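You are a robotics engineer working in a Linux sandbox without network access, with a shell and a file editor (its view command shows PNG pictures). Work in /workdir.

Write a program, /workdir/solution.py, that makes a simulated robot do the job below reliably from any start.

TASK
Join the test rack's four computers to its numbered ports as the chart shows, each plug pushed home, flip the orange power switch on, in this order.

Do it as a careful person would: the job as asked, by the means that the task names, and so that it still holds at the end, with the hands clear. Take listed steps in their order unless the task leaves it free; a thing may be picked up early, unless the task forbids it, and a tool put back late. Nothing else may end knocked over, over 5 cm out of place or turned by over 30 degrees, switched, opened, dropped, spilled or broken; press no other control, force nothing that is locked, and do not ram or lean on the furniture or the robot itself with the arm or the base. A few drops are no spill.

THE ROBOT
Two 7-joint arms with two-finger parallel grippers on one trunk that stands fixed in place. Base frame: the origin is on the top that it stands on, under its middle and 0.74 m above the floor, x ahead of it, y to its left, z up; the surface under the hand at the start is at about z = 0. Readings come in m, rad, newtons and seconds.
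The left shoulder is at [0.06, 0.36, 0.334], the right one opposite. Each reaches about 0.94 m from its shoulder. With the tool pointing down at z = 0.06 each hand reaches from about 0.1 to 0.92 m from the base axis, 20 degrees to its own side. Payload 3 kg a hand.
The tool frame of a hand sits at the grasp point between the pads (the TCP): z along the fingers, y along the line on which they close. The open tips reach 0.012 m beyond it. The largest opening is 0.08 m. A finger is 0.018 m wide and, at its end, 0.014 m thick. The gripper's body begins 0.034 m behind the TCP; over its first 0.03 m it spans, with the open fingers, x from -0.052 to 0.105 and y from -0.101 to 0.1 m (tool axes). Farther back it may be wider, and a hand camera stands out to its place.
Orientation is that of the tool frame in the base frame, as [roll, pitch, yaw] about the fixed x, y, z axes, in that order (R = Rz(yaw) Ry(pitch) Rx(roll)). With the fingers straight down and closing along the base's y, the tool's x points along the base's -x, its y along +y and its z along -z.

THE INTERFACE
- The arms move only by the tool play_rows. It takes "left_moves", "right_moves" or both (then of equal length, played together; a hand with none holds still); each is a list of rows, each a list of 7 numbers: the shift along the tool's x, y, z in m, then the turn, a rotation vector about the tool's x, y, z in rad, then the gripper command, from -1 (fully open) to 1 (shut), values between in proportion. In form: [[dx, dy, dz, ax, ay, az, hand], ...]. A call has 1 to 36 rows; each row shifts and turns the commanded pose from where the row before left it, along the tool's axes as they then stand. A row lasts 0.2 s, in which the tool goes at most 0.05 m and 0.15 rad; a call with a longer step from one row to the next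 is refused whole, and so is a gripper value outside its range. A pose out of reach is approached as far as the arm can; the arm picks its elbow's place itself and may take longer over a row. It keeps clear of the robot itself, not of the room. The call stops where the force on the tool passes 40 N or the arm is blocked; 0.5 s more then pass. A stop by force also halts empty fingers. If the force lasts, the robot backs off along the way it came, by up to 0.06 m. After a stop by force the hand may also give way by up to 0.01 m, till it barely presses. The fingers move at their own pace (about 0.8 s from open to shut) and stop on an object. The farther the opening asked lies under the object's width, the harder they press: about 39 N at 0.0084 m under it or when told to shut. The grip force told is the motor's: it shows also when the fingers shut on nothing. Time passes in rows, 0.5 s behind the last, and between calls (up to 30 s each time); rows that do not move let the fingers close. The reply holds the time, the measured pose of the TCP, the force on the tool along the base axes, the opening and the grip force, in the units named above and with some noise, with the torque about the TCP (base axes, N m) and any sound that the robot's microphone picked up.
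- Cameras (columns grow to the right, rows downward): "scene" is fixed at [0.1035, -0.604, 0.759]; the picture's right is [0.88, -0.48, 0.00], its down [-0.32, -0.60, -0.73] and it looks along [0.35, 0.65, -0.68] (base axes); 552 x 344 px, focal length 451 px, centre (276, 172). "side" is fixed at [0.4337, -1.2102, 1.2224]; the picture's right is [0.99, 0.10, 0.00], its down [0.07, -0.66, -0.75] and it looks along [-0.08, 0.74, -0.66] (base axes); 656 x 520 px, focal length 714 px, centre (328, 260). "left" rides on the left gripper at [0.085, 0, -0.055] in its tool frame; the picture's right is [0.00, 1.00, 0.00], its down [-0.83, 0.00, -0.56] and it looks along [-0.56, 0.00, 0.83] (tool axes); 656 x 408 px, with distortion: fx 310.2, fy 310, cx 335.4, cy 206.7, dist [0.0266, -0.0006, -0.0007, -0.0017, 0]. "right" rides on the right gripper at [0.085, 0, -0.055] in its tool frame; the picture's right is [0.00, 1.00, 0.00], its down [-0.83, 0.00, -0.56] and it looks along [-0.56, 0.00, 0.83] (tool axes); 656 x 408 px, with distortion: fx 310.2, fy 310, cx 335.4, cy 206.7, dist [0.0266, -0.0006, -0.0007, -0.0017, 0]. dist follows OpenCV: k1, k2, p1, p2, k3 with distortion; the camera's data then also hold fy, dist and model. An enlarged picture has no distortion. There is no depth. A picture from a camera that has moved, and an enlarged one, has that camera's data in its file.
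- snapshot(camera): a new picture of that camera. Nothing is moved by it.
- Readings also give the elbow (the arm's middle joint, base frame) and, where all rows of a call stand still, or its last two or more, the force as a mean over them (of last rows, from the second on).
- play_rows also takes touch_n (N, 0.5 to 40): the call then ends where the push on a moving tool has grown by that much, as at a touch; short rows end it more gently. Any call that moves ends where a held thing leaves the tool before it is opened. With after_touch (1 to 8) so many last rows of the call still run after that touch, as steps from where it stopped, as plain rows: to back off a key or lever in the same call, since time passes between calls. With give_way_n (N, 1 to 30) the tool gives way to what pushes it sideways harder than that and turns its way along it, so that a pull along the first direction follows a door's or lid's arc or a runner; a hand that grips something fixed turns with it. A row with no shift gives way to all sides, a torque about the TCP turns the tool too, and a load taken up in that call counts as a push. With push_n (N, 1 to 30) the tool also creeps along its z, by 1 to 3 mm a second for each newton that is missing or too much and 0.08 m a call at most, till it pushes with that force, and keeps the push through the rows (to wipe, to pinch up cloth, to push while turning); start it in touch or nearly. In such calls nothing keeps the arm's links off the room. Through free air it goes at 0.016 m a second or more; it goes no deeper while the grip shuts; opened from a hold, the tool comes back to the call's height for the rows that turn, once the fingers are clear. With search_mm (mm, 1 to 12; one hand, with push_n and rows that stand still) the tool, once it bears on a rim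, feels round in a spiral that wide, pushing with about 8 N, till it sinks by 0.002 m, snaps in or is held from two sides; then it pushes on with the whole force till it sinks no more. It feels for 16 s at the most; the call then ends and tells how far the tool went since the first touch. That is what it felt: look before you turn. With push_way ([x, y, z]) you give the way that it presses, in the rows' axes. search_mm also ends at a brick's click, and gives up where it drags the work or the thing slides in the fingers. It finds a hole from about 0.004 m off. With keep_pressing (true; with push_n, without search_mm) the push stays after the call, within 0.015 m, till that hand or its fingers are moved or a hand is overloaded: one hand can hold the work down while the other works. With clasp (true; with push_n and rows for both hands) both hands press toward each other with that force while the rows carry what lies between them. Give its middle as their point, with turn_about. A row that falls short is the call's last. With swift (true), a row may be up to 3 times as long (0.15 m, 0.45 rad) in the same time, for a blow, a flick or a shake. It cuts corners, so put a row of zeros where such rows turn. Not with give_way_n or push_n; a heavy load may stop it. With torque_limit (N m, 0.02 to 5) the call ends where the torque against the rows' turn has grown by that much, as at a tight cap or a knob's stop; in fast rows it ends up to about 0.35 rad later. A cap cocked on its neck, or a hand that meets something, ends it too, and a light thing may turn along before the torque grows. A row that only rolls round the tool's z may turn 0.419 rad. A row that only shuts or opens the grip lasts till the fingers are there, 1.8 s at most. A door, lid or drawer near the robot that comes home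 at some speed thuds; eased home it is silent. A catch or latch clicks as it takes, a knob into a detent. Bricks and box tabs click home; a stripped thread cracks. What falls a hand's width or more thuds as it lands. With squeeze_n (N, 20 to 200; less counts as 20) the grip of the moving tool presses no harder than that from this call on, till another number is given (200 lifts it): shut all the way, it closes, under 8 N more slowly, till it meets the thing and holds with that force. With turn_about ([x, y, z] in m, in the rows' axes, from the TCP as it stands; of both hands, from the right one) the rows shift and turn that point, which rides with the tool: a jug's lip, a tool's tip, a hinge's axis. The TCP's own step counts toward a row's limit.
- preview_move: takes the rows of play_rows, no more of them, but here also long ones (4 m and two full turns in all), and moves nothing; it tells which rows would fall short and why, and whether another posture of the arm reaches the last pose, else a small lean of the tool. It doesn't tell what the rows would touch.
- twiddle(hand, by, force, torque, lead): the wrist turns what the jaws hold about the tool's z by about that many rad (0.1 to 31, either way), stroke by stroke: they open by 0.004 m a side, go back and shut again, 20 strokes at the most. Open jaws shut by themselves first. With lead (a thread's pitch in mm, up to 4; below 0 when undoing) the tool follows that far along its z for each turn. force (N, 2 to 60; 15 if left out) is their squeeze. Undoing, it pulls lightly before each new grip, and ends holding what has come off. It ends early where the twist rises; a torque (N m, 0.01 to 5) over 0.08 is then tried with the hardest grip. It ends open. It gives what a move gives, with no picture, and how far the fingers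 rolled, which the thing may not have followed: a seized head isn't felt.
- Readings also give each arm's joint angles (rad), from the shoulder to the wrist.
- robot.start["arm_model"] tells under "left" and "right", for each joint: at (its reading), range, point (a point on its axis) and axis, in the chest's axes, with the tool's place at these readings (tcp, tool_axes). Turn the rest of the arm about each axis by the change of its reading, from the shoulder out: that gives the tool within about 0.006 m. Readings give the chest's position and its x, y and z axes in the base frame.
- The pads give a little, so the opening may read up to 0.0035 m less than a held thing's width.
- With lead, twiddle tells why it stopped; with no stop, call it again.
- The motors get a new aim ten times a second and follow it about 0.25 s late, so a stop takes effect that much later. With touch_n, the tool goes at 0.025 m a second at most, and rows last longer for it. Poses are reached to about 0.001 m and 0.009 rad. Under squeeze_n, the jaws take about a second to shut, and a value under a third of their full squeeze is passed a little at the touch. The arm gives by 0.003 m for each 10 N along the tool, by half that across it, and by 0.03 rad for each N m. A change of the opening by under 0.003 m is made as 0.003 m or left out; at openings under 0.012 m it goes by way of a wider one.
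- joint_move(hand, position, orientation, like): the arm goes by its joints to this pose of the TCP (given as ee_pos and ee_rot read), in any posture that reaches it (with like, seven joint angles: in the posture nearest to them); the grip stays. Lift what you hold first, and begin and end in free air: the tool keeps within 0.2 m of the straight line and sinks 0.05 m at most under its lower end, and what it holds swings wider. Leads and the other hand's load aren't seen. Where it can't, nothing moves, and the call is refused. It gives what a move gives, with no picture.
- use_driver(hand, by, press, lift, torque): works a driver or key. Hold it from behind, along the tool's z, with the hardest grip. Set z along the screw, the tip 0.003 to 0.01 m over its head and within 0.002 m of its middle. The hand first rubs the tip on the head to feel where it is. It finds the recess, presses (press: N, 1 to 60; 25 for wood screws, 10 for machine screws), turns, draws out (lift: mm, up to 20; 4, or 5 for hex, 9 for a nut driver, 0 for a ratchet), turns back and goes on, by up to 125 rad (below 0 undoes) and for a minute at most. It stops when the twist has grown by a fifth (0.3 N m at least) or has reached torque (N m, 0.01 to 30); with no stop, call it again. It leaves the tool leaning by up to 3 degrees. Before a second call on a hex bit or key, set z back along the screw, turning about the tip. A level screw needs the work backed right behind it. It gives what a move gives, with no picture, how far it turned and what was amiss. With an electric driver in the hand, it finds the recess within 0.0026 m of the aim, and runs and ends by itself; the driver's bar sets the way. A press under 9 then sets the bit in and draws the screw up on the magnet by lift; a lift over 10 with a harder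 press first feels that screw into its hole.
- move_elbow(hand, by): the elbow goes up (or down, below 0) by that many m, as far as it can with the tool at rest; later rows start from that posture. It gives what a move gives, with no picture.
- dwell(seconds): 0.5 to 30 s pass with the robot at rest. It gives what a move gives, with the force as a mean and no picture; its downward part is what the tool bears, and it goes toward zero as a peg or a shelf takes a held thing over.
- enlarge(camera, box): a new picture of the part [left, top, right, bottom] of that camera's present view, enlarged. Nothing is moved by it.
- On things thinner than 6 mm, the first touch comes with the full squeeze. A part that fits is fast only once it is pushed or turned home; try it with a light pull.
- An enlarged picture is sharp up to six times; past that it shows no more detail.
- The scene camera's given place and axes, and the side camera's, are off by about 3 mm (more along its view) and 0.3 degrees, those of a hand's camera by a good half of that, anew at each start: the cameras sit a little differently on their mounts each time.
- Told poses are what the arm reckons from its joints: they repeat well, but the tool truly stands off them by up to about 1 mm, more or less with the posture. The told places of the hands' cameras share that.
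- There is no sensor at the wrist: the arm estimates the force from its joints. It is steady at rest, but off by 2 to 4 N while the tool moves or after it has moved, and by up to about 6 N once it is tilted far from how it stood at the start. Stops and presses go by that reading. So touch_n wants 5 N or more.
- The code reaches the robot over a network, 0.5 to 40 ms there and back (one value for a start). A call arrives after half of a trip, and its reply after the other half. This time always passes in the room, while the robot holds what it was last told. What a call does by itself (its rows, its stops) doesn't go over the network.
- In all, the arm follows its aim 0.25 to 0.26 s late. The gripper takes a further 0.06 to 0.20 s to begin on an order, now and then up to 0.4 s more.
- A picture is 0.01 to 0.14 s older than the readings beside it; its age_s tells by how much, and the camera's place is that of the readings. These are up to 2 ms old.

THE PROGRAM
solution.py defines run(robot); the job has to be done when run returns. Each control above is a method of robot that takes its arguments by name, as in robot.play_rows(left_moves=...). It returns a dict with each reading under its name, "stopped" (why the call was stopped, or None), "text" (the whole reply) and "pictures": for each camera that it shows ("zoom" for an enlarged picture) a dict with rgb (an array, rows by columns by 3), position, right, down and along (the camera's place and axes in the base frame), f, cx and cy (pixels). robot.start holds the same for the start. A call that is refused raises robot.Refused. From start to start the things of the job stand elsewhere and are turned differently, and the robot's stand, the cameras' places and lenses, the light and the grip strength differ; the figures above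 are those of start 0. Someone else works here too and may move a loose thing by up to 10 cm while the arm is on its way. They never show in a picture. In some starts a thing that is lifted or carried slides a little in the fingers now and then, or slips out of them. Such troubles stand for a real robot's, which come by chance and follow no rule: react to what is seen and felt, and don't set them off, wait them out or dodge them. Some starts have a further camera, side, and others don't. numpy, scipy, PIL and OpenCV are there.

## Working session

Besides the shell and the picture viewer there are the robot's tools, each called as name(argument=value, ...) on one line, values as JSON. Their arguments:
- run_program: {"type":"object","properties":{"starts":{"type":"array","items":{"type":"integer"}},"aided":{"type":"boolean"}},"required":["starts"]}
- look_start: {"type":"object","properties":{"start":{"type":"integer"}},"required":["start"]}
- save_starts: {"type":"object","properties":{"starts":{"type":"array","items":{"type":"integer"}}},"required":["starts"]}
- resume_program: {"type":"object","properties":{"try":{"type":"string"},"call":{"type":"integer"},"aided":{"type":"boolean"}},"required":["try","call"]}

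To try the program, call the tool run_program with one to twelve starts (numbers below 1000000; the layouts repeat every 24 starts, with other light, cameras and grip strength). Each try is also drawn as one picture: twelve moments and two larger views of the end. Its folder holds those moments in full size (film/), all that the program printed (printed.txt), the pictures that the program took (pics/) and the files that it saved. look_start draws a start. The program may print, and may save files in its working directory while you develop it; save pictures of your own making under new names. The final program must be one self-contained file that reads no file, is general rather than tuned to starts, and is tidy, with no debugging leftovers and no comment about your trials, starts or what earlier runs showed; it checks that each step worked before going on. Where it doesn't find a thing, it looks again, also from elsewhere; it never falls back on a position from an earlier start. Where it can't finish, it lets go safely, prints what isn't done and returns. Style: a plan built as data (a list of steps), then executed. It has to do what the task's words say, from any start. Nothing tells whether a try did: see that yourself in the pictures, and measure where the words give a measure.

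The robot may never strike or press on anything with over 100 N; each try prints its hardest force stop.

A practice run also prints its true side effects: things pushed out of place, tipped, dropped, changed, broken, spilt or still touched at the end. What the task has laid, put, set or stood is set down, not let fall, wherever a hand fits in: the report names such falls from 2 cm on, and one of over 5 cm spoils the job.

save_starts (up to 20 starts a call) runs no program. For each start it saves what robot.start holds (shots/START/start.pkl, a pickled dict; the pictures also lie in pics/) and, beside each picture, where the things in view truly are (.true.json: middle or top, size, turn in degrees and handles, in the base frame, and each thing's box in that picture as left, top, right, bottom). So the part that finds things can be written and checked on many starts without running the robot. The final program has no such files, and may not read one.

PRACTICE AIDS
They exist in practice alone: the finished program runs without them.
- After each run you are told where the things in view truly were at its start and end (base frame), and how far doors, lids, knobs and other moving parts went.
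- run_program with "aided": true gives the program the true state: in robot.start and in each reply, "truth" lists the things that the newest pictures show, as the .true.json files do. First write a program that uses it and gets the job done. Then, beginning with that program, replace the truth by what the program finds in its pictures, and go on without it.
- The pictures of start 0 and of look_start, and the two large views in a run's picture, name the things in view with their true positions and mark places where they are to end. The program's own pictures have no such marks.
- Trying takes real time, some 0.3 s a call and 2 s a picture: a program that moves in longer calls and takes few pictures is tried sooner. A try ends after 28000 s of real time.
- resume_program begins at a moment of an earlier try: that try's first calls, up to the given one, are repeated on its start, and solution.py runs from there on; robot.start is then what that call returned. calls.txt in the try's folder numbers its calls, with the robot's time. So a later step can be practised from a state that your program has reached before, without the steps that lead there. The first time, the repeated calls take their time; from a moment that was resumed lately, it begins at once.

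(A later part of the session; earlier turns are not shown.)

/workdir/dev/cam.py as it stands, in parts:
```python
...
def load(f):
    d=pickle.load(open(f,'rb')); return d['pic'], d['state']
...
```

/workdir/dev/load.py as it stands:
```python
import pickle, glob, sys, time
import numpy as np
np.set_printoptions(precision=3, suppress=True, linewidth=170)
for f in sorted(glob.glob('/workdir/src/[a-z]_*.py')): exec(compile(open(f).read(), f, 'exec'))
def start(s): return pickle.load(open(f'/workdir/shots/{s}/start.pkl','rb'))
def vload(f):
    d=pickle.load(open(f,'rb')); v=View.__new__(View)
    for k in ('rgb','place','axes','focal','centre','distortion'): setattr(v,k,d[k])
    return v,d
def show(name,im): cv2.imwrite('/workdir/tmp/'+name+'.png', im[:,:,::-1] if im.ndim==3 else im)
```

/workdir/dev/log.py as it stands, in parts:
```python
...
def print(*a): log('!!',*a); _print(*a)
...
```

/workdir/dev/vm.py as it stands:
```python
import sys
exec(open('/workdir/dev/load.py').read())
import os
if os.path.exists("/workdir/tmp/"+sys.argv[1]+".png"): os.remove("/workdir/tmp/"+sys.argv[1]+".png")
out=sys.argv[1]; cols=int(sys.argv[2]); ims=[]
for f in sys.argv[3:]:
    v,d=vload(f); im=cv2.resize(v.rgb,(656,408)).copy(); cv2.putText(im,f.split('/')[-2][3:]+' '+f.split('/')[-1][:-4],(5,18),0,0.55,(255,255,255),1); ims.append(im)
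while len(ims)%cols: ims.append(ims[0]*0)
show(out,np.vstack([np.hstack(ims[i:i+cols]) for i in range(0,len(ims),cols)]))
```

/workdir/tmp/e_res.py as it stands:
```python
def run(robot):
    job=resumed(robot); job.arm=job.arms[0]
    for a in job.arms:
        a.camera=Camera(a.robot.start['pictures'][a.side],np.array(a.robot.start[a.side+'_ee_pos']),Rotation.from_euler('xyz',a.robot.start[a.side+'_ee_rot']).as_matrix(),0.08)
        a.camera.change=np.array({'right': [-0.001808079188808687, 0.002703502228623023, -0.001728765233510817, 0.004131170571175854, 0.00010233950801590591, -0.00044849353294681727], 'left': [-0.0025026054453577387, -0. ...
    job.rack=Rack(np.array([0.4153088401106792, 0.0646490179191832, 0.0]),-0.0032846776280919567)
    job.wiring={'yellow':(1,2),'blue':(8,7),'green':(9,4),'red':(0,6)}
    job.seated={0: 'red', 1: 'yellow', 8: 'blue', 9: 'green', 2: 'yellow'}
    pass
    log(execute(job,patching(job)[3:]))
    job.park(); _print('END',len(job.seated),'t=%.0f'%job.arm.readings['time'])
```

```bash
cd /workdir && python dev/sum.py runs/050_* && tail -60 runs/050_start220/log.txt | cut -c1-260
```

```text
050_start216 g <ok> | (b) [s] (yr:sk0.2:t0.45) (y:t0.25) (y:t0.25) [s] (y:t0.25:roll) yr <ok> b <ok> rr:sk0.2 <ok> (r) (r) yr side1 TURN@v041 yL y side1 TURN@v046 yL y@none TURN@v051 yL y@-0.16 <ok> (g) b <ok> g <ok> rr <ok> <click> END8
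050_start217 rr <ok> g <ok> | [s] [s] [s] [s] yr <ok> b <ok> [s] yr <ok> (g:roll) b <ok> g:roll 
   !!v036 plug the green lead into its port: the green plug did not go home
   gr REFUSED REFUSED 
   !!v037 plug the green lead into its port: the arm finds no way to that pose
   (gL) g <ok> rr <ok> <click> END8
050_start218 rr:t0.25 <ok> g <ok> | [s] [s] [s] [s] yr <ok> b@0.05 <ok> (r) (r) yr <ok> (g) b <ok> g <ok> rr@0.07 <ok> <click> END8
050_start219 rr:t0.25 <ok> | (g) (b) [s] [s] [s] yr <ok> b:roll <ok2> [s] g <ok> yr <ok> b <ok> g:roll <ok> rr <ok> <click> END8
050_start220 rr:t0.25 <ok> | (r) (b) [s] (b) [s] [s] [s] [^] yr <ok> (b:a20) b:a0 
   !!v031 plug the blue lead into its computer: the blue plug sits badly in the fingers
   br <ok> [s] (g:sk-0.2) (g:a0) g <ok> (r) (r) yr <ok> (g:a0) b <ok> g:sk0.4:roll:a-7@0.05 <ok> <pop> 
   STOP@v057   637 r joint 329.5 62.6 225.3 F -0 1 1 w18.0 [0.3, 0.1, 0.6, 2.2, 0.3, 1.1, 0.8] STOP stopped (right hand): the force on the tool passed its limit at
   
   !!v057 plug the red lead into its port: the arm was stopped on its way
   (br:sk-0.2:t0.25) [s] rr <ok> b@none side1 TURN@v073 bLr 
   !!v074 plug the blue lead into its port: the blue plug does not lie as it was seen
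   [s] <pop, pop> 
   STOP@v075   794 r joint 292.7 18.9 162.2 F 0 2 0 w0.0 [1.2, 0.0, -0.2, 2.5, 0.2, 0.7, 0.6] STOP stopped (right hand): the force on the tool passed its limit at 
   
   !!v075 plug the blue lead into its port: the arm was stopped on its way
   (b) b@none TURN@v088 bLr (b) b@-0.09 <ok> 
   !!v097 plug the red lead into its port: the hand cannot take a red plug
   [^] rr <ok> [^] r <ok> <click> END8
050_start221 rr:t0.25 <ok> g <ok> | [s] [s] [s] [s] yr <ok> b 
   STOP@v023   206 r play_ 298.4 121.7 74.6 F -0 -3 -1 w0.0  STOP stopped in row 5 (right hand): the held thing left the tool; the commanded pose is now the measur
   
   !!v023 plug the blue lead into its computer: the blue plug is not held well
   br@0.08 <ok> (r:t0.25) yr@0.09 <ok> b@0.08 <ok> g@0.05 <ok> rr <ok> <click> END8
050_start222 rr@0.09 <ok> g REFUSED REFUSED <ok> | (b) [s] [s] (y) [^] yr <ok> b <ok> yr <ok> (gL) b <ok> gLr <ok> rr <ok> <click> END8
050_start223 | (g) (g) (g) (b) [s] (y:roll) yr:t0.25 <ok> (r:roll) b <ok> g <ok> rr <ok> (r) yr <ok> (g) b <ok> g <ok> rr <ok> <click> END8
050_start224 rr:t0.25 <ok> g@0.07 <ok> | [s] [s] [s] [s] (b) [^] yr:t0.25 <ok> b <ok> yr:roll@0.09 <ok> b <ok> g <ok> rr:sk0.2 <ok> <click> END8
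050_start225 rr:t0.25@0.07 <ok> | (g:roll) (y:roll) (g) (bL:sk0.2:roll) [s] [s] yr <ok> b <ok2> (g:sk-0.2:a9) g <ok> yr <ok> b@0.05 <ok> g REFUSED REFUSED REFUSED <ok> rr <ok> <click> END8
050_start226 g <ok> | (r) (r:roll) (r) [s] [s] [s] [s] yr:t0.25 <ok> b <ok> rr:t0.25@0.09 <ok> (r) (y:roll) yr <ok> (g) b <ok> g@0.09 <ok2> rr <ok> <click> END8
050_start227 | (g) (r:roll) (g) (r) (yr:t0.25) [s] [s] (b) [s] yr:sk-0.2:a-7 <ok> b <ok> g <ok2> [s] rr:t0.25 <ok> (r:roll) (r) [s] [s] [s] [s] yr <ok> (g) b@-0.04 <ok2> g:sk0.2:t0.25 <ok> rr <ok> <click> END8
  1032 r play_ 392.6 255.6 35.7 F 0 -1 0 w0.0  
  1034 r play_ 392.5 255.7 23.9 F 0 1 0 w0.0  TOUCH
  1038 r play_ 299.4 275.3 22.3 F 0 0 1 w0.0  TOUCH
  1039 r play_ 304.0 275.2 26.2 F 0 -0 1 w0.0  
  1040 r play_ 303.6 274.7 73.4 F 2 1 -1 w0.0  
  1043 r joint 315.7 64.5 269.9 F 0 1 2 w0.0 [0.2, 0.1, 0.7, 2.1, 0.3, 1.2, 0.8] 
  1044 r play_ 315.5 64.7 269.9 F 0 1 3 w79.9  
  PIC v108_look_down b(405,-15,48|0,90) b(401,-80,47|-4,92) g(404,80,48|2,90) g(404,-151,48|-1,90) r(404,17,48|0,89) r(273,275,7|35,90) y(405,145,48|0,90) y(404,211,48|0,90)
< loose_plugs [r(274,275|33|0.98)]
> take r(274,275|33|0.98) right [. .] G(sk0.0 t0.05 r0.00 a-3 o25)
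  1046 r play_ 315.4 64.7 269.9 F 0 1 2 w24.5  
  1048 r joint 271.2 272.8 74.2 F 1 0 1 w24.5 [1.3, 0.7, -0.0, 1.8, -0.0, 0.6, 0.7] 
  PIC v109_look_again b(405,-15,48|0,90) b(401,-80,47|-4,92) g(404,80,48|2,90) g(404,-151,48|-1,90) r(404,17,48|0,89) r(273,275,7|35,90) y(405,145,48|0,90) y(404,211,48|0,90)
  1050 r play_ 270.9 273.6 46.5 F 1 -1 1 w24.5  
  1052 r play_ 271.1 273.7 17.2 F 1 1 1 w24.5  
  1053 r play_ 271.1 273.6 17.3 F 2 1 1 w13.3  
  1055 r play_ 271.0 273.7 75.1 F 1 2 1 w13.3  
  1056 r joint 352.9 280.1 74.3 F 3 1 2 w13.3 [1.2, 0.8, -0.1, 1.6, -0.0, 0.8, 1.2] 
  1057 r play_ 353.0 279.4 59.5 F 0 1 1 w13.3  
  1057 r play_ 352.9 279.2 59.4 F 0 2 2 w13.3  
  PIC v110_present b(405,-15,48|0,90) b(401,-80,47|-4,92) g(404,80,48|2,90) g(404,-151,48|-1,90) r(404,17,48|0,89) r(356,279,48|0,89) y(405,145,48|0,90) y(404,211,48|0,90)
< held_plug [[0.3556 0.2793 0.0485] rot[ 0.    -0.01   0.001]]
> insert red 0 [0.3556 0.2793 0.0485] rot[ 0.    -0.01   0.001]
  1058 r play_ 368.8 279.1 58.2 F -0 -0 1 w13.3  
  1059 r play_ 383.8 279.4 58.6 F -1 0 1 w13.3  
  1061 r play_ 389.7 280.1 58.7 F -6 -0 2 w13.3  
  1064 r play_ 401.9 280.9 59.8 F -1 -1 0 w13.3  STOP stopped in row 3 (right hand): it sank and bears again, or is held from two sides; the commanded pose is now t the right tool went since the first touch: [0.0124, 0.0008, 0.0012] heard: snap
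  1065 r play_ 401.9 280.9 59.7 F 1 -1 0 w18.4  
  1066 r play_ 402.0 280.6 81.7 F 2 1 0 w18.4  
  1067 r play_ 377.3 281.1 86.6 F 1 -1 2 w18.4  
> plug_in red 6
  1070 r joint 305.0 64.4 189.9 F 0 0 -1 w18.4 [-0.3, 0.1, 1.3, 2.5, -0.6, 0.6, 1.6] 
  1071 r play_ 305.1 64.5 189.9 F -1 0 -1 w79.9  
  PIC v111_review_jacks b(405,-15,48|0,90) b(401,-80,47|-4,92) g(404,80,48|2,90) g(404,-151,48|-1,90) r(404,17,48|0,89) r(404,281,49|0,88) y(405,145,48|0,90) y(404,211,48|0,90)
< standing_out 0.0000
< standing_out 0.0000
  PIC v112_review_jacks b(405,-15,48|0,90) b(401,-80,47|-4,92) g(404,80,48|2,90) g(404,-151,48|-1,90) r(404,17,48|0,89) r(404,281,49|0,88) y(405,145,48|0,90) y(404,211,48|0,90)
< standing_out 0.0000
< standing_out -0.0025
< standing_out -0.0005
< standing_out 0.0000
  PIC v113_review_jacks b(405,-15,48|0,90) b(401,-80,47|-4,92) g(404,80,48|2,90) g(404,-151,48|-1,90) r(404,17,48|0,89) r(404,281,49|0,88) y(405,145,48|0,90) y(404,211,48|0,90)
< standing_out 0.0020
< standing_out 0.0005
< review_jacks {0: np.float64(0.0), 1: np.float64(0.0), 2: np.float64(0.0),
> switch_on
  1073 r joint 374.7 65.1 240.0 F 0 1 0 w79.9 [0.2, 0.1, 0.7, 2.2, 0.0, 0.9, 0.9] 
  PIC v114_spot_switch b(405,-15,48|0,90) b(401,-80,47|-4,92) g(404,80,48|2,90) g(404,-151,48|-1,90) r(404,17,48|0,89) r(404,281,49|0,88) y(405,145,48|0,90) y(404,211,48|0,90)
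< spot_switch [ 0.0205 -0.085 ]
  1074 r play_ 375.3 64.8 240.0 F 0 0 0 w0.0  
  1076 r joint 409.6 -20.2 134.8 F 0 0 1 w0.0 [0.8, 0.2, 0.0, 2.4, -0.0, 0.5, 0.8] 
  1078 r play_ 411.4 -20.6 99.3 F 1 3 -0 w0.0  
  1081 r play_ 436.2 -20.5 99.4 F -1 0 1 w0.0  TOUCH heard: click
  1082 r play_ 430.4 -20.2 139.5 F 2 0 0 w0.0  
  1084 r joint 374.8 64.9 239.9 F 1 2 -0 w0.0 [0.2, 0.1, 0.7, 2.2, 0.0, 0.9, 0.9] 
  1085 r play_ 374.9 64.9 239.8 F 1 2 -0 w79.9  
  PIC v115_spot_switch b(405,-15,48|0,90) b(401,-80,47|-4,92) g(404,80,48|2,90) g(404,-151,48|-1,90) r(404,17,48|0,89) r(404,281,49|0,88) y(405,145,48|0,90) y(404,211,48|0,90)
< spot_switch [ 0.036 -0.085]
  1088 r joint 451.0 -359.5 500.1 F -1 2 1 w79.9 [-0.0, -0.5, 0.0, 2.2, 0.0, 1.5, 0.0] 
END {0: 'red', 1: 'yellow', 2: 'yellow', 4: 'green', 6: 'red', 7: 'blue', 8: 'blue', 9: 'green'}
```

View /workdir/runs/050_start220/film.png

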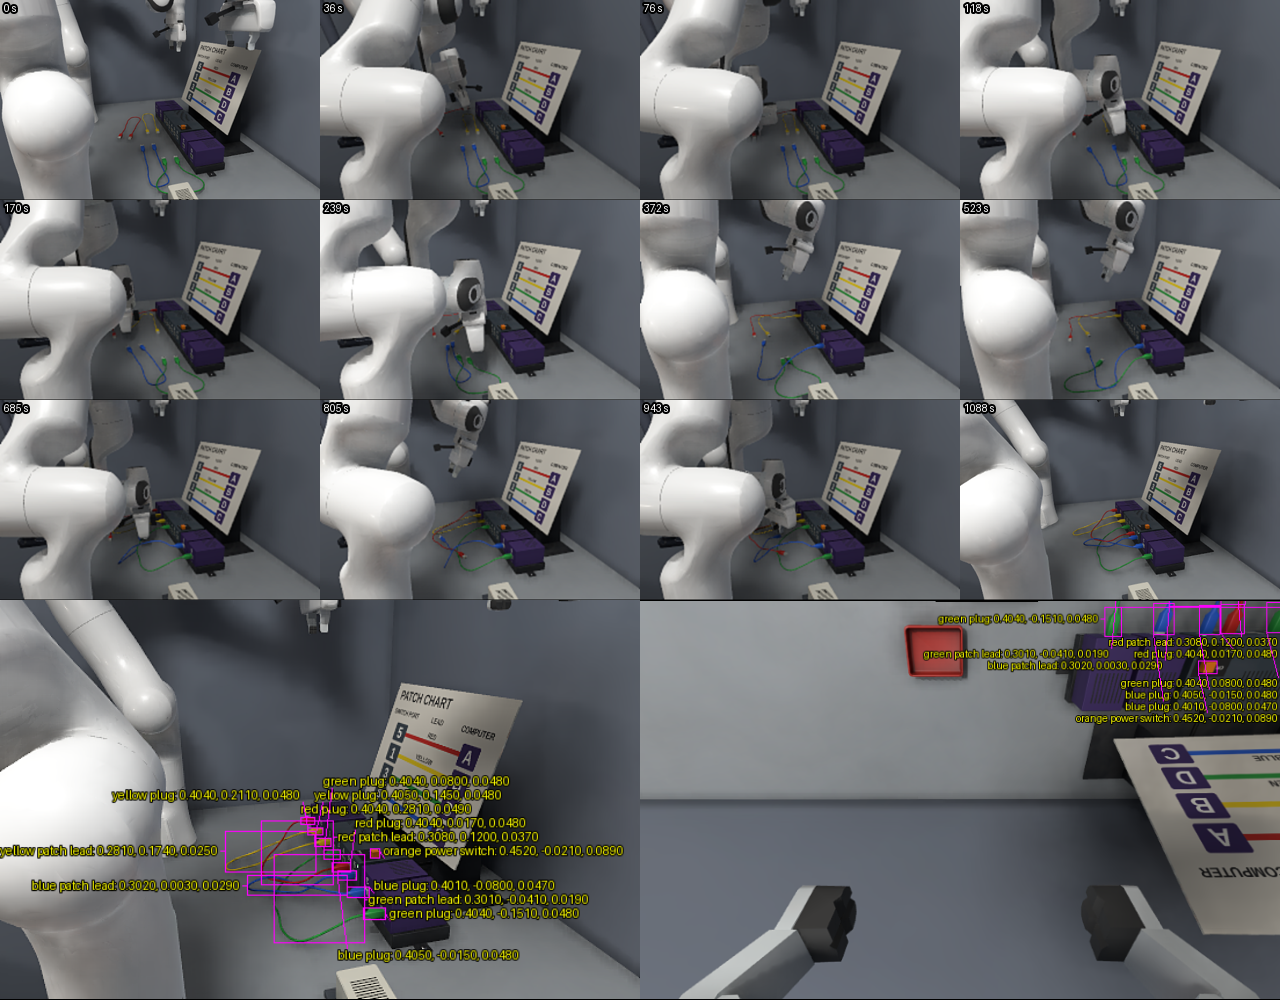

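```bash
cd /workdir && grep -n "pop\|review_jacks \|standing_out\|push_again\|check_plugs\|^!!" runs/050_start220/log.txt | cut -c1-220; echo; grep -n "v05[4-9]" runs/050_start220/log.txt | cut -c1-60
```

```text
252:!! plug the blue lead into its computer: the blue plug sits badly in the fingers
509:  637 r joint 329.5 62.6 225.3 F -0 1 1 w18.0 [0.3, 0.1, 0.6, 2.2, 0.3, 1.1, 0.8] STOP stopped (right hand): the force on the tool passed its limit at 48 N (the readings are from after the stop); t heard: pop
510:!! plug the red lead into its port: the arm was stopped on its way
514:  PIC v058_review_jacks b(402,-79,49|-6,88) b(353,92,18|5,54) g(404,81,48|1,89) g(404,-151,48|0,90) r(405,281,48|0,90) r(174,129,6|-97,90) y(405,145,48|0,90) y(404,211,48|0,89)
515:< standing_out 0.0010
516:< standing_out 0.0005
517:  PIC v059_review_jacks b(402,-79,49|-6,88) b(353,92,18|5,54) g(404,81,48|1,89) g(404,-151,48|0,90) r(405,281,48|0,90) r(174,129,6|-97,90) y(405,145,48|0,90) y(404,211,48|0,89)
518:< standing_out 0.0005
519:< standing_out 0.0000
520:< standing_out None
521:  PIC v060_review_jacks b(402,-79,49|-6,88) b(353,92,18|5,54) g(404,81,48|1,89) g(404,-151,48|0,90) r(405,281,48|0,90) r(174,129,6|-97,90) y(405,145,48|0,90) y(404,211,48|0,89)
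522:< standing_out 0.0000
523:< standing_out 0.0010
525:  PIC v061_review_jacks b(402,-78,50|-11,85) b(357,106,21|-15,37) g(404,81,48|1,89) g(404,-151,48|0,90) r(405,281,48|0,90) r(174,129,6|-97,90) y(405,145,48|0,90) y(404,211,48|0,89)
526:< standing_out None
528:  PIC v062_review_jacks b(402,-79,49|-7,88) b(332,107,7|47,96) g(404,81,48|1,89) g(404,-151,48|0,90) r(405,281,48|0,90) r(174,129,6|-97,90) y(405,145,48|0,90) y(404,211,48|0,89)
529:< standing_out None
530:< review_jacks {0: np.float64(0.001), 1: np.float64(0.0005), 2: np.float64(
636:!! plug the blue lead into its port: the blue plug does not lie as it was seen
653:  794 r joint 292.7 18.9 162.2 F 0 2 0 w0.0 [1.2, 0.0, -0.2, 2.5, 0.2, 0.7, 0.6] STOP stopped (right hand): the force on the tool passed its limit at 40 N (the readings are from after the stop); t heard: pop, pop
654:!! plug the blue lead into its port: the arm was stopped on its way
658:  PIC v076_review_jacks b(401,-79,48|-5,89) b(221,97,11|103,98) g(404,81,48|2,90) g(404,-151,48|0,90) r(397,274,51|19,82) r(274,-35,6|-65,88) y(405,145,48|0,90) y(404,211,48|0,90)
659:< standing_out -0.0025
660:< standing_out 0.0010
661:  PIC v077_review_jacks b(401,-79,48|-5,89) b(221,97,11|103,98) g(404,81,48|2,90) g(404,-151,48|0,90) r(397,274,51|19,82) r(274,-35,6|-65,88) y(405,145,48|0,90) y(404,211,48|0,90)
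662:< standing_out 0.0005
663:< standing_out 0.0000
664:< standing_out None
665:  PIC v078_review_jacks b(401,-79,48|-5,89) b(221,97,11|103,98) g(404,81,48|2,90) g(404,-151,48|0,90) r(397,274,51|19,82) r(274,-35,6|-65,88) y(405,145,48|0,90) y(404,211,48|0,90)
666:< standing_out 0.0015
667:< standing_out 0.0015
669:  PIC v079_review_jacks b(401,-79,48|-5,89) b(221,97,11|103,98) g(404,81,48|2,90) g(404,-151,48|0,90) r(397,274,51|19,82) r(274,-35,6|-65,88) y(405,145,48|0,90) y(404,211,48|0,90)
670:< standing_out None
672:  PIC v080_review_jacks b(401,-79,48|-5,89) b(221,97,11|103,98) g(404,81,48|2,90) g(404,-151,48|0,90) r(397,274,51|19,82) r(274,-35,6|-65,88) y(405,145,48|0,90) y(404,211,48|0,90)
673:< standing_out None
674:< review_jacks {0: np.float64(-0.0025), 1: np.float64(0.001), 2: np.float64
809:!! plug the red lead into its port: the hand cannot take a red plug
848:> check_plugs
859:  PIC v102_review_jacks b(405,-15,48|0,90) b(401,-80,47|-4,92) g(404,80,48|2,90) g(404,-151,48|-1,90) r(404,17,48|0,89) r(371,260,6|4,90) y(405,145,48|0,90) y(404,211,48|0,90)
860:< standing_out None
861:< standing_out 0.0005
862:  PIC v103_review_jacks b(405,-15,48|0,90) b(401,-80,47|-4,92) g(404,80,48|2,90) g(404,-151,48|-1,90) r(404,17,48|0,89) r(371,260,6|4,90) y(405,145,48|0,90) y(404,211,48|0,90)
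863:< standing_out 0.0000
864:< standing_out -0.0005
865:< standing_out 0.0000
866:< standing_out 0.0010
867:  PIC v104_review_jacks b(405,-15,48|0,90) b(401,-80,47|-4,92) g(404,80,48|2,90) g(404,-151,48|-1,90) r(404,17,48|0,89) r(371,260,6|4,90) y(405,145,48|0,90) y(404,211,48|0,90)
868:< standing_out -0.0025
869:< standing_out 0.0015
871:  PIC v105_review_jacks b(405,-15,48|0,90) b(401,-80,47|-4,92) g(404,80,48|2,90) g(404,-151,48|-1,90) r(404,17,48|0,89) r(371,260,6|4,90) y(405,145,48|0,90) y(404,211,48|0,90)
872:< standing_out None
874:  PIC v106_review_jacks b(405,-15,48|0,90) b(401,-80,47|-4,92) g(404,80,48|2,90) g(404,-151,48|-1,90) r(404,17,48|0,89) r(371,260,6|4,90) y(405,145,48|0,90) y(404,211,48|0,90)
875:< standing_out None
876:< review_jacks {1: np.float64(0.0005), 2: np.float64(0.0), 4: np.float64(-0
924:  PIC v111_review_jacks b(405,-15,48|0,90) b(401,-80,47|-4,92) g(404,80,48|2,90) g(404,-151,48|-1,90) r(404,17,48|0,89) r(404,281,49|0,88) y(405,145,48|0,90) y(404,211,48|0,90)
925:< standing_out 0.0000
926:< standing_out 0.0000
927:  PIC v112_review_jacks b(405,-15,48|0,90) b(401,-80,47|-4,92) g(404,80,48|2,90) g(404,-151,48|-1,90) r(404,17,48|0,89) r(404,281,49|0,88) y(405,145,48|0,90) y(404,211,48|0,90)
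928:< standing_out 0.0000
929:< standing_out -0.0025
930:< standing_out -0.0005
931:< standing_out 0.0000
932:  PIC v113_review_jacks b(405,-15,48|0,90) b(401,-80,47|-4,92) g(404,80,48|2,90) g(404,-151,48|-1,90) r(404,17,48|0,89) r(404,281,49|0,88) y(405,145,48|0,90) y(404,211,48|0,90)
933:< standing_out 0.0020
934:< standing_out 0.0005
935:< review_jacks {0: np.float64(0.0), 1: np.float64(0.0), 2: np.float64(0.0),

470:  PIC v054_present b(403,-81,48|0,91) b(356,-15,48|0,90)
483:  PIC v055_look_down b(404,-15,49|0,88) b(403,-81,48|0,9
489:  PIC v056_look_again b(404,-15,49|0,88) b(403,-81,48|0,
498:  PIC v057_present b(404,-15,48|0,89) b(403,-80,48|-5,89
514:  PIC v058_review_jacks b(402,-79,49|-6,88) b(353,92,18|
517:  PIC v059_review_jacks b(402,-79,49|-6,88) b(353,92,18|
```

```bash
cd /workdir && sed -n 460,513p runs/050_start220/log.txt | cut -c1-250; sed -n 628,657p runs/050_start220/log.txt | cut -c1-250; python dev/vm.py m 3 runs/050_start220/v055* runs/050_start220/v056* runs/050_start220/v057* runs/050_start220/v075* runs/050_start220/v104* runs/050_start220/v113*
```

```text
  582 r play_ 315.5 64.7 270.4 F 1 1 1 w24.8  
  584 r joint 236.3 -9.3 73.6 F 2 0 0 w24.8 [0.9, 0.2, 0.2, 2.8, -0.0, 0.2, -0.5] 
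  PIC v053_look_again b(403,-81,48|0,91) b(235,-5,6|93,90) g(404,-151,48|0,89) g(282,-114,7|31,94) r(405,281,48|0,90) r(174,129,6|-97,90) y(405,145,48|0,90) y(404,211,48|0,89)
  586 r play_ 235.8 -8.0 46.5 F 0 1 1 w24.8  
  589 r play_ 235.0 -8.5 16.6 F 1 2 -0 w24.8  
  590 r play_ 235.0 -8.5 16.7 F 1 2 -0 w13.3  
  591 r play_ 234.9 -8.6 75.2 F 2 2 -2 w13.3  
  594 r joint 353.0 -15.5 73.9 F -0 2 -1 w13.3 [1.1, 0.3, -0.2, 2.6, 0.0, 0.3, 0.9] 
  595 r play_ 353.0 -15.1 58.0 F -0 -0 1 w13.3  
  595 r play_ 352.9 -15.1 58.2 F -0 -0 0 w13.3  
  PIC v054_present b(403,-81,48|0,91) b(356,-15,48|0,90) g(404,-151,48|0,89) g(326,-98,6|-7,90) r(405,281,48|0,90) r(174,129,6|-97,90) y(405,145,48|0,90) y(404,211,48|0,89)
< held_plug [[ 0.3556 -0.015   0.0477] rot[ 0.    -0.03   0.001]]
> insert blue 7 [ 0.3556 -0.015   0.0477] rot[ 0.    -0.03   0.001]
  596 r play_ 369.4 -15.5 58.5 F 1 -0 -1 w13.3  
  597 r play_ 384.3 -15.6 58.1 F 2 1 -0 w13.3  
  599 r play_ 392.1 -15.3 59.4 F -4 2 0 w13.3  
  602 r play_ 401.8 -15.2 59.5 F 1 -0 1 w13.3  STOP stopped in row 3 (right hand): it sank and bears again, or is held from two sides; the commanded pose is now t the right tool went since the first touch: [0.0095, 0.0002, 0.0003] heard: snap
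  603 r play_ 401.8 -15.2 59.5 F 2 0 1 w18.4  
  604 r play_ 401.5 -15.2 81.1 F 1 -1 0 w18.4  
  605 r play_ 377.1 -15.0 86.1 F -0 2 0 w18.4  
> plug_in green 4
  607 r joint 314.9 64.5 270.2 F 0 0 1 w18.4 [0.2, 0.1, 0.7, 2.1, 0.3, 1.2, 0.8] 
  608 r play_ 315.0 64.5 270.4 F 1 0 1 w79.9  
  PIC v055_look_down b(404,-15,49|0,88) b(403,-81,48|0,91) g(404,-151,48|0,89) g(355,-95,6|-3,90) r(405,281,48|0,90) r(174,129,6|-97,90) y(405,145,48|0,90) y(404,211,48|0,89)
< loose_plugs [g(357,-93|1|0.67) r(175,129|-97|0.97)]
< next_move None
> take g(357,-93|1|0.67) right [. .] G(sk0.4 t0.05 r-0.12 a-7 o33)
  611 r play_ 315.0 64.5 270.4 F 1 0 1 w33.0  
  613 r joint 349.1 -91.7 73.8 F -0 1 0 w33.0 [1.0, 0.2, -0.3, 2.7, -0.3, 0.3, 0.6] 
  PIC v056_look_again b(404,-15,49|0,88) b(403,-81,48|0,91) g(404,-151,48|0,89) g(355,-95,6|-3,90) r(405,281,48|0,90) r(174,129,6|-97,90) y(405,145,48|0,90) y(404,211,48|0,89)
  615 r play_ 348.1 -92.9 47.8 F 0 1 -0 w33.0  
  617 r play_ 347.8 -93.9 18.2 F 0 0 0 w33.0  
  618 r play_ 347.8 -93.7 18.6 F 1 1 1 w13.3  
  620 r play_ 348.2 -93.8 76.1 F 2 0 -1 w13.3  
  621 r joint 350.7 -7.1 79.2 F -0 1 -0 w13.3 [1.1, 0.3, -0.2, 2.5, -0.1, 0.3, 0.8] 
  622 r joint 353.4 80.0 73.6 F 0 -1 -0 w13.3 [1.1, 0.4, -0.1, 2.3, 0.0, 0.4, 1.0] 
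  623 r play_ 353.2 80.4 60.4 F 0 1 -0 w13.3  
  624 r play_ 353.2 80.1 60.4 F 0 1 0 w13.3  
  PIC v057_present b(404,-15,48|0,89) b(403,-80,48|-5,89) g(404,-151,48|0,89) g(360,80,48|1,91) r(405,281,48|0,90) r(174,129,6|-97,90) y(405,145,48|0,90) y(404,211,48|0,89)
< held_plug [[0.3595 0.0802 0.0484] rot[ 0.    -0.05   0.001]]
> insert green 4 [0.3595 0.0802 0.0484] rot[ 0.    -0.05   0.001]
  625 r play_ 365.5 80.4 59.9 F -1 1 0 w13.3  
  626 r play_ 380.2 80.2 59.7 F 0 1 0 w13.3  
  627 r play_ 387.0 80.7 61.2 F 0 1 0 w13.3  TOUCH
  632 r play_ 398.3 81.3 61.5 F -1 2 1 w13.3  STOP stopped in row 3 (right hand): it sank and bears again, or is held from two sides; the commanded pose is now t the right tool went since the first touch: [0.0112, 0.0003, 0.0004] heard: snap
  633 r play_ 398.3 81.3 61.5 F 0 2 0 w18.0  
  634 r play_ 398.5 81.2 83.4 F -0 2 -0 w18.0  
  635 r play_ 373.2 80.5 88.9 F 1 -0 -0 w18.0  
> plug_in red 6
  637 r joint 329.5 62.6 225.3 F -0 1 1 w18.0 [0.3, 0.1, 0.6, 2.2, 0.3, 1.1, 0.8] STOP stopped (right hand): the force on the tool passed its limit at 48 N (the readings are from after the stop); t heard: pop
!! plug the red lead into its port: the arm was stopped on its way
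> plug_in red 6
  639 r joint 305.7 64.8 189.8 F 1 -0 -0 w18.0 [-0.3, 0.1, 1.3, 2.5, -0.6, 0.6, 1.6] 
  640 r play_ 305.0 64.5 189.5 F 1 0 -1 w79.6  
< contacts_side 1
> turn_over b(259,117|118|0.76) [0.2651 0.1045 0.    ] 1
> take b(259,117|118|0.76) left [. .] G(sk0.0 t0.05 r0.00 a-3 o25 REV)
  764 r joint 394.9 -58.6 343.3 F 1 3 2 w79.6 [0.7, -0.0, 0.0, 2.0, -0.1, 1.6, -0.3] 
  766 r joint 449.6 -360.7 499.8 F 1 2 1 w79.6 [0.0, -0.5, -0.0, 2.2, -0.0, 1.5, 0.0] 
  767 l play_ 449.8 360.1 499.6 F -2 -0 0 w24.5  
  770 l joint 259.9 114.7 73.2 F -1 -1 2 w24.5 [1.1, 0.0, -0.2, 2.9, -0.0, 0.2, -0.2] 
  PIC v074_look_again b(401,-79,48|-5,89) b(262,105,9|98,91) g(404,81,48|2,90) g(404,-151,48|0,90) r(404,17,48|1,90) r(404,281,48|0,90) y(405,145,48|0,90) y(404,211,48|0,90)
!! plug the blue lead into its port: the blue plug does not lie as it was seen
> plug_in blue 7
  772 l joint 284.8 -36.1 270.1 F -1 -0 0 w24.5 [1.7, -0.1, -0.8, 2.3, 0.3, 1.2, 0.8] 
  773 l play_ 285.1 -36.0 269.9 F -0 -0 1 w79.6  
  PIC v075_look_down b(401,-79,48|-5,89) b(262,105,9|98,91) g(404,81,48|2,90) g(404,-151,48|0,90) r(404,17,48|1,90) r(404,281,48|0,90) y(405,145,48|0,90) y(404,211,48|0,90)
< loose_plugs [b(269,81|-57|0.66)]
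< next_move M(0.10 b(269,81|-57|0.66) -> b(228,62|-72|0.66) stroke)
  778 l joint 449.8 360.0 500.0 F -1 -2 -1 w79.6 [0.0, -0.5, -0.0, 2.2, 0.0, 1.5, 0.0] 
> draw_back S([284.  94.  20.]->[242.  66.  18.] top0) .
  780 r play_ 449.9 -360.0 499.6 F 2 2 1 w0.0  
  782 r joint 358.9 -138.4 316.7 F -0 2 2 w0.0 [0.7, -0.5, -0.0, 2.6, 0.0, 1.1, 0.3] 
  784 r joint 267.2 83.0 74.4 F 0 0 -2 w0.0 [1.3, 0.3, -0.1, 2.5, -0.0, 0.3, 0.6] 
  786 r play_ 283.5 93.6 33.9 F 2 1 -0 w0.0  
  788 r play_ 284.3 93.8 19.5 F -1 1 1 w0.0  
  790 r play_ 246.4 66.7 19.4 F 13 6 1 w0.0  
  791 r play_ 247.8 68.4 23.0 F 8 4 0 w0.0  
  792 r play_ 247.9 68.4 73.6 F 9 4 -2 w0.0  
  794 r joint 292.7 18.9 162.2 F 0 2 0 w0.0 [1.2, 0.0, -0.2, 2.5, 0.2, 0.7, 0.6] STOP stopped (right hand): the force on the tool passed its limit at 40 N (the readings are from after the stop); t heard: pop, pop
!! plug the blue lead into its port: the arm was stopped on its way
> plug_in blue 7
  797 r joint 305.4 63.9 189.5 F 2 2 0 w0.0 [2.6, 0.2, -1.5, 2.5, 0.0, 0.5, 1.1] 
  798 r play_ 305.4 64.9 190.2 F 1 1 -0 w79.9  
```

View /workdir/tmp/m.png

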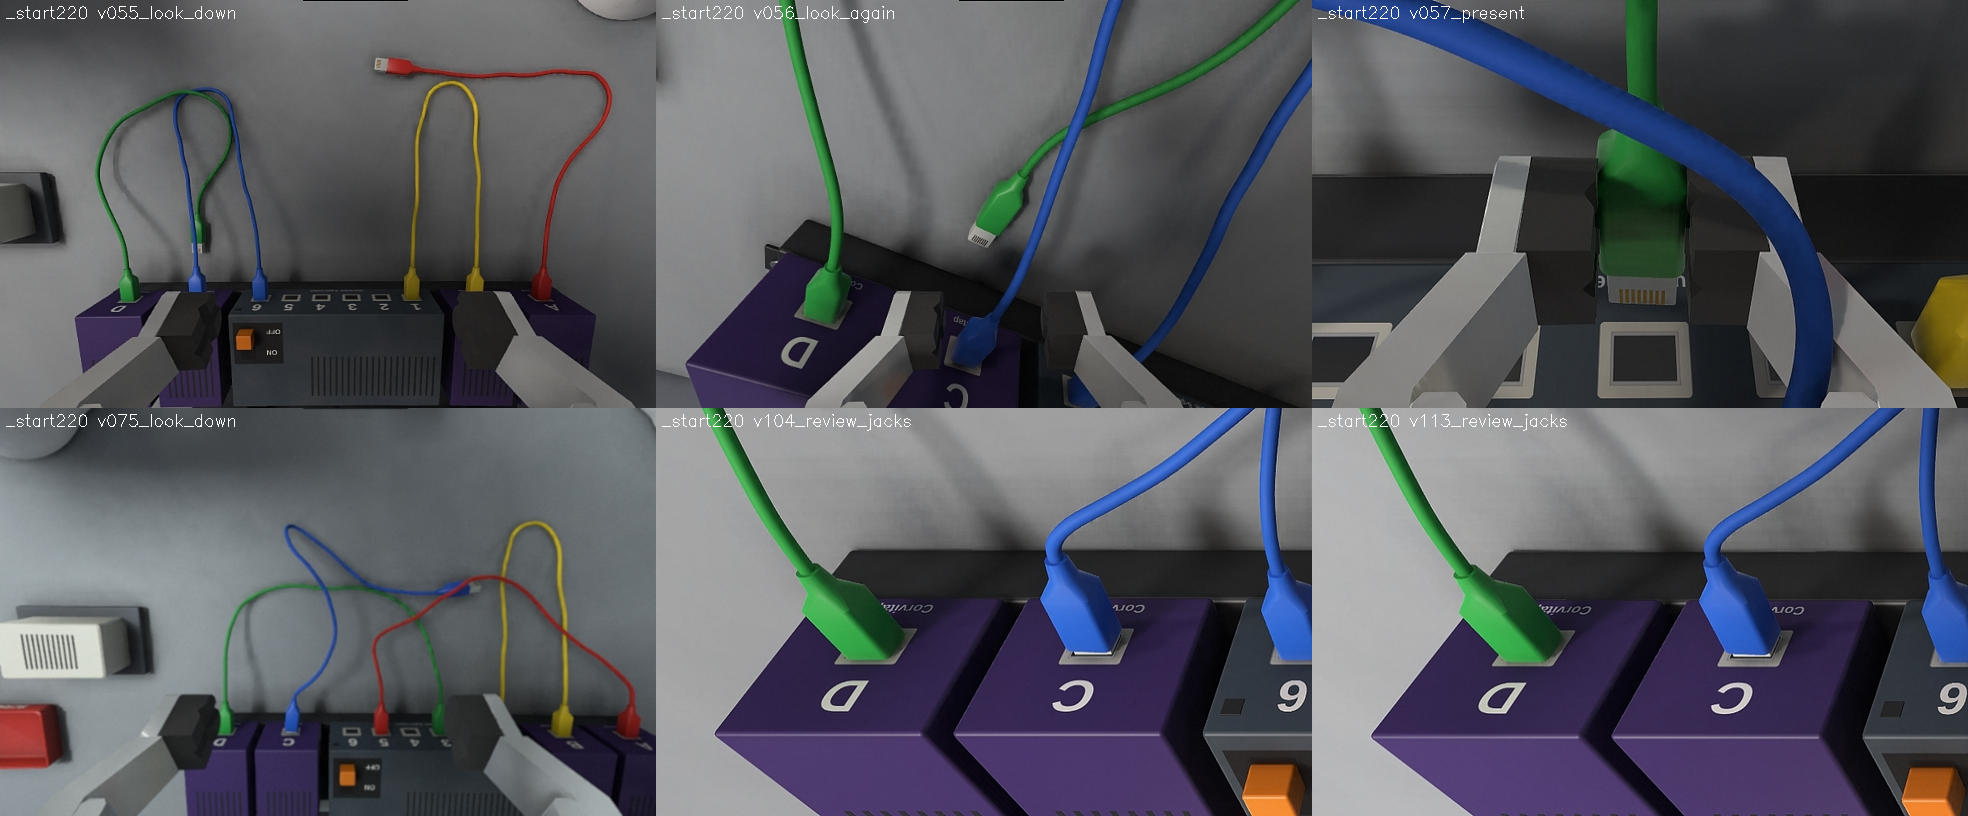

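```bash
cd /workdir && sed -n 253,285p runs/050_start220/log.txt | cut -c1-250; grep -o "PIC v[0-9]*_[a-z_]* .*" runs/050_start220/log.txt | grep -o "v[0-9]*_[a-z_]*\|b(40[0-9],-[78][0-9],[^)]*)" | paste -sd' ' | sed 's/ v/\nv/g' | awk 'NF==2 && $2!=p {print; p=$2}'
```

```text
  319 r play_ 353.5 -81.7 73.9 F 1 1 -0 w13.3  
  321 r joint 259.1 85.9 73.9 F 3 0 -0 w13.3 [1.1, 0.3, 0.1, 2.5, -0.0, 0.3, -0.3] 
  324 r play_ 259.9 85.9 17.2 F 2 -0 0 w13.3  
  326 r play_ 259.9 85.9 17.1 F 0 0 1 w21.1  
  326 r play_ 259.4 85.2 31.0 F -0 0 1 w21.1  
  328 r play_ 259.6 85.3 31.0 F 1 1 2 w36.0  
  329 r play_ 259.1 84.8 74.0 F 0 0 1 w36.0  
> plug_in blue 8
  331 r joint 285.4 -35.7 269.8 F 0 2 0 w36.0 [0.9, -0.2, -0.1, 2.5, 0.3, 1.2, 0.7] 
  332 r play_ 285.3 -35.7 269.9 F 1 3 0 w79.9  
  PIC v032_look_down b(260,85,6|86,90) b(222,74,6|80,90) g(293,-76,6|101,90) g(270,-79,6|86,91) r(405,281,48|0,90) r(192,150,6|-90,90) y(404,211,48|0,89) y(248,144,6|-78,90)
< loose_plugs [g(293,-76|100|0.95) g(267,-70|107|0.72) b(260,85|86|0.98) y(249,145|-77|0.94) b(223,74|80|0.98) r(193,150|-90|0.95)]
> take b(260,85|86|0.98) right [. .] G(sk0.0 t0.05 r0.00 a-3 o21 REV)
  335 r play_ 285.3 -35.7 269.9 F 1 2 0 w21.4  
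  341 r joint 259.4 81.6 74.3 F 0 2 1 w21.4 [0.7, 0.3, 0.4, 2.5, -0.3, 0.3, -3.3] 
  PIC v033_look_again b(260,85,6|86,90) b(222,74,6|80,90) g(293,-76,6|101,90) g(270,-79,6|86,91) r(405,281,48|0,90) r(192,150,6|-90,90) y(404,211,48|0,89) y(248,144,6|-78,90)
  343 r play_ 259.4 80.4 46.4 F 0 -0 -0 w21.4  
  345 r play_ 259.6 80.0 17.4 F 0 1 0 w21.4  
  346 r play_ 259.7 80.1 17.0 F 1 2 1 w13.3  
  348 r play_ 259.5 79.6 74.5 F -0 1 -1 w13.3  
  349 r joint 306.4 -1.7 77.6 F 0 1 -1 w13.3 [0.8, 0.2, 0.1, 2.6, -0.2, 0.3, -2.8] 
  350 r joint 352.9 -81.2 74.3 F 1 -1 -1 w13.3 [0.9, 0.2, -0.1, 2.7, -0.0, 0.2, -2.3] 
  351 r play_ 353.3 -81.2 59.1 F 0 -1 1 w13.3  
  352 r play_ 353.0 -81.3 59.1 F -0 -1 0 w13.3  
  PIC v034_present b(358,-81,49|1,90) b(223,70,6|76,90) g(293,-76,6|101,90) g(270,-79,6|86,90) r(405,281,48|0,90) r(192,150,6|-90,90) y(404,211,48|0,89) y(248,144,6|-78,90)
< held_plug [[ 0.3579 -0.081   0.0486] rot[ 0.    -0.01   0.001]]
> insert blue 8 [ 0.3579 -0.081   0.0486] rot[ 0.    -0.01   0.001]
  352 r play_ 367.1 -81.5 58.6 F 1 1 0 w13.3  
  353 r play_ 382.4 -82.0 58.4 F 1 -0 1 w13.3  
  355 r play_ 388.2 -81.3 58.4 F -1 2 -0 w13.3  TOUCH
  359 r play_ 399.6 -81.1 59.1 F -2 2 0 w13.3  STOP stopped in row 3 (right hand): it sank and bears again, or is held from two sides; the commanded pose is now t the right tool went since the first touch: [0.0093, 0.0003, 0.0005] heard: snap
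  360 r play_ 399.7 -81.1 59.1 F -0 2 0 w18.4  
  361 r play_ 399.3 -81.3 80.5 F -0 1 0 w18.4  
v035_look_down b(404,-81,48|0,89)
v036_look_down b(403,-80,47|-5,92)
v038_look_down b(403,-81,47|-1,92)
v043_look_down b(403,-81,47|0,92)
v052_look_down b(403,-81,48|0,91)
v057_present b(403,-80,48|-5,89)
v058_review_jacks b(402,-79,49|-6,88)
v061_review_jacks b(402,-78,50|-11,85)
v062_review_jacks b(402,-79,49|-7,88)
v063_look_down b(401,-79,49|-7,88)
v065_look_down b(401,-79,49|-6,89)
v071_present b(401,-79,48|-6,89)
v072_look_down b(401,-79,48|-5,89)
v087_present b(401,-80,48|-5,89)
v090_look_down b(401,-80,48|-5,90)
v099_look_down b(401,-80,47|-3,93)
v101_present b(401,-80,47|-4,92)
```

```bash
cd /workdir && cat > tmp/seatstat.py <<'EOF'
import glob,pickle,numpy as np,sys,collections
from multiprocessing import Pool
def one(d):
    fs=sorted(glob.glob(d+'/v*.pkl'))
    out=[]
    if not fs: return out
    last={}
    for f in fs:
        if 'present' in f or 'again' in f: continue
        try: p=pickle.load(open(f,'rb'))
        except Exception: continue
        if not p.get('truth') or not p.get('rack'): continue
        for t in p['truth']:
            if 'plug' in t['name'] and t['centre'][2]>0.044 and t['centre'][0]>p['rack'][0][0]-0.03:
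                face=0.365 if p['rack'][0][0]<0.39 else 0.415
                key=(t['name'][0],round((t['centre'][1]-p['rack'][0][1])/0.016))
                v=round((t['centre'][0]-face+0.0105)*1e3,1)
                last.setdefault(key,[])
                if not last[key] or abs(last[key][-1][1]-v)>0.25: last[key].append((f.split('/')[-1][:4],v))
    return [(d,k,v) for k,v in last.items()]
ds=sorted(glob.glob('runs/04[015]_*')+glob.glob('runs/050_*'))
res=sum(Pool(2).map(one,ds),[])
fin=np.array([v[-1][1] for _,_,v in res]); print(len(fin),collections.Counter(np.round(fin*2)/2))
for d,k,v in res:
    if min(x[1] for x in v)<-0.9: print(d,k,v)
EOF
python tmp/seatstat.py
```

```text
386 Counter({np.float64(-0.5): 344, np.float64(0.5): 37, np.float64(-1.5): 3, np.float64(-3.5): 1, np.float64(-8.5): 1})
runs/040_start72 ('r', -3) [('v064', -1.5)]
runs/041_start73 ('r', -3) [('v041', -1.5)]
runs/045_start123 ('r', -3) [('v057', -1.5)]
runs/045_start134 ('b', -5) [('v052', -2.5), ('v061', -0.5)]
runs/050_start220 ('b', -9) [('v035', -0.5), ('v036', -1.5), ('v058', -2.5), ('v063', -3.5)]
runs/050_start220 ('r', 13) [('v076', -7.5), ('v085', -8.5)]
```

```bash
cd /workdir && cat dev/mkres.py dev/mkexp.py dev/load.py; ls shots | tr '\n' ' '; grep -n "606\.\|607\.\|608\.\| 60[5-8]" runs/050_start220/calls.txt | head; tail -22 runs/050_start220/calls.txt | cut -c1-100
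```

```text
"""mkres.py run_folder pkl_prefix [first_step_index] : resume experiment with the job's state of that picture"""
import pickle,sys,glob,os
f=glob.glob(f'/workdir/runs/{sys.argv[1]}/{sys.argv[2]}*.pkl')[0]; d=pickle.load(open(f,'rb'))
ch={}
for g in sorted(glob.glob(f'/workdir/runs/{sys.argv[1]}/v*.pkl')):
    e=pickle.load(open(g,'rb')); ch[e['side']]=e['change'].tolist()
open('/workdir/tmp/e_res.py','w').write(f'''def run(robot):
    job=resumed(robot); job.arm=job.arms[{int(d['side']=='left')}]
    for a in job.arms:
        a.camera=Camera(a.robot.start['pictures'][a.side],np.array(a.robot.start[a.side+'_ee_pos']),Rotation.from_euler('xyz',a.robot.start[a.side+'_ee_rot']).as_matrix(),0.08)
        a.camera.change=np.array({ch}.get(a.side,a.camera.change))
    job.rack=Rack(np.array({d['rack'][0].tolist()}),{float(d['rack'][1])})
    job.wiring={{'yellow':(1,2),'blue':(8,7),'green':(9,4),'red':(0,6)}}
    job.seated={d['seated']}
    {sys.argv[4] if len(sys.argv)>4 else 'pass'}
    log(execute(job,patching(job)[{sys.argv[3] if len(sys.argv)>3 else 3}:]))
    job.park(); _print('END',len(job.seated),'t=%.0f'%job.arm.readings['time'])
''')
os.system(f'python /workdir/dev/mkexp.py /workdir/tmp/e_res.py {sys.argv[1].split("start")[1]}')
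"""mkexp.py exp.py start : solution.py = src + log + embedded start + experiment (for resume_program)"""
import sys,pickle,base64,glob,zlib,numpy as np
st=pickle.load(open(f'/workdir/shots/{sys.argv[2]}/start.pkl','rb'))
st={k:v for k,v in st.items() if k!='truth'}
st['pictures']={k:{kk:(vv.tolist() if isinstance(vv,np.ndarray) and kk!='rgb' else vv) for kk,vv in v.items()} for k,v in st['pictures'].items() if k in('left','right')}
for v in st['pictures'].values(): v['rgb']=(v['rgb'].shape,v['rgb'].tobytes())
blob=base64.b64encode(zlib.compress(pickle.dumps(st))).decode()
s=''.join(open(f).read() for f in sorted(glob.glob('/workdir/src/[a-z]_*.py')))+open('/workdir/dev/log.py').read()
s+=f'''
import base64,zlib
def resumed(robot):
    st=pickle.loads(zlib.decompress(base64.b64decode("{blob}")))
    for v in st['pictures'].values():
        v['rgb']=np.frombuffer(v['rgb'][1],np.uint8).reshape(v['rgb'][0])
        for k in ('position','right','down','along'): v[k]=np.array(v[k])
    class R:
        start=st; Refused=robot.Refused
        def __getattr__(self,n): return getattr(robot,n)
    job=Job(R()); _JOB.append(job)
    job.arm.readings.update(robot.start)
    job.arm.call('dwell',seconds=0.5)
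    for arm in job.arms: arm.aim_at_present_pose(); arm.grip=1.0 if arm.opening<0.016 else float(1-arm.opening/0.04)
    return job
def true_plugs(arm,colour=''):
    return [t for t in arm.readings['truth'] if 'plug' in t['name'] and colour in t['name']]
'''+open(sys.argv[1]).read()
open('/workdir/solution.py','w').write(s)
import pickle, glob, sys, time
import numpy as np
np.set_printoptions(precision=3, suppress=True, linewidth=170)
for f in sorted(glob.glob('/workdir/src/[a-z]_*.py')): exec(compile(open(f).read(), f, 'exec'))
def start(s): return pickle.load(open(f'/workdir/shots/{s}/start.pkl','rb'))
def vload(f):
    d=pickle.load(open(f,'rb')); v=View.__new__(View)
    for k in ('rgb','place','axes','focal','centre','distortion'): setattr(v,k,d[k])
    return v,d
def show(name,im): cv2.imwrite('/workdir/tmp/'+name+'.png', im[:,:,::-1] if im.ndim==3 else im)
0 1 10 100 102 11 113 119 12 123 126 13 132 137 14 143 15 150 16 161 167 17 18 19 191 2 20 21 215 22 23 29 3 30 32 34 4 41 47 5 54 6 60 65 66 7 71 78 8 89 9 95 377:377 605.0 s play_rows
378:378 607.1 s joint_move
379:379 608.4 s play_rows
380:380 608.4 s snapshot
684 1059.3 s play_rows
685 1060.8 s play_rows
686 1063.5 s play_rows
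687 1064.9 s play_rows
688 1066.0 s play_rows
689 1067.0 s play_rows
690 1069.9 s joint_move
691 1071.2 s play_rows
692 1071.2 s enlarge
693 1071.3 s enlarge
694 1071.3 s enlarge
695 1073.0 s joint_move
696 1073.0 s snapshot
697 1074.5 s play_rows
698 1076.4 s joint_move
699 1078.3 s play_rows
700 1081.0 s play_rows
701 1082.2 s play_rows
702 1084.0 s joint_move
703 1085.3 s play_rows
704 1085.3 s snapshot
705 1088.1 s joint_move
```

save_starts(starts=[220,216,227,221])

```text
shots/220: start.pkl, pics/000_scene.true.json, pics/000_right.true.json, pics/000_left.true.json, pics/000_side.true.json
shots/216: start.pkl, pics/000_scene.true.json, pics/000_right.true.json, pics/000_left.true.json, pics/000_side.true.json
shots/227: start.pkl, pics/000_scene.true.json, pics/000_right.true.json, pics/000_left.true.json, pics/000_side.true.json
shots/221: start.pkl, pics/000_scene.true.json, pics/000_right.true.json, pics/000_left.true.json, pics/000_side.true.json
```

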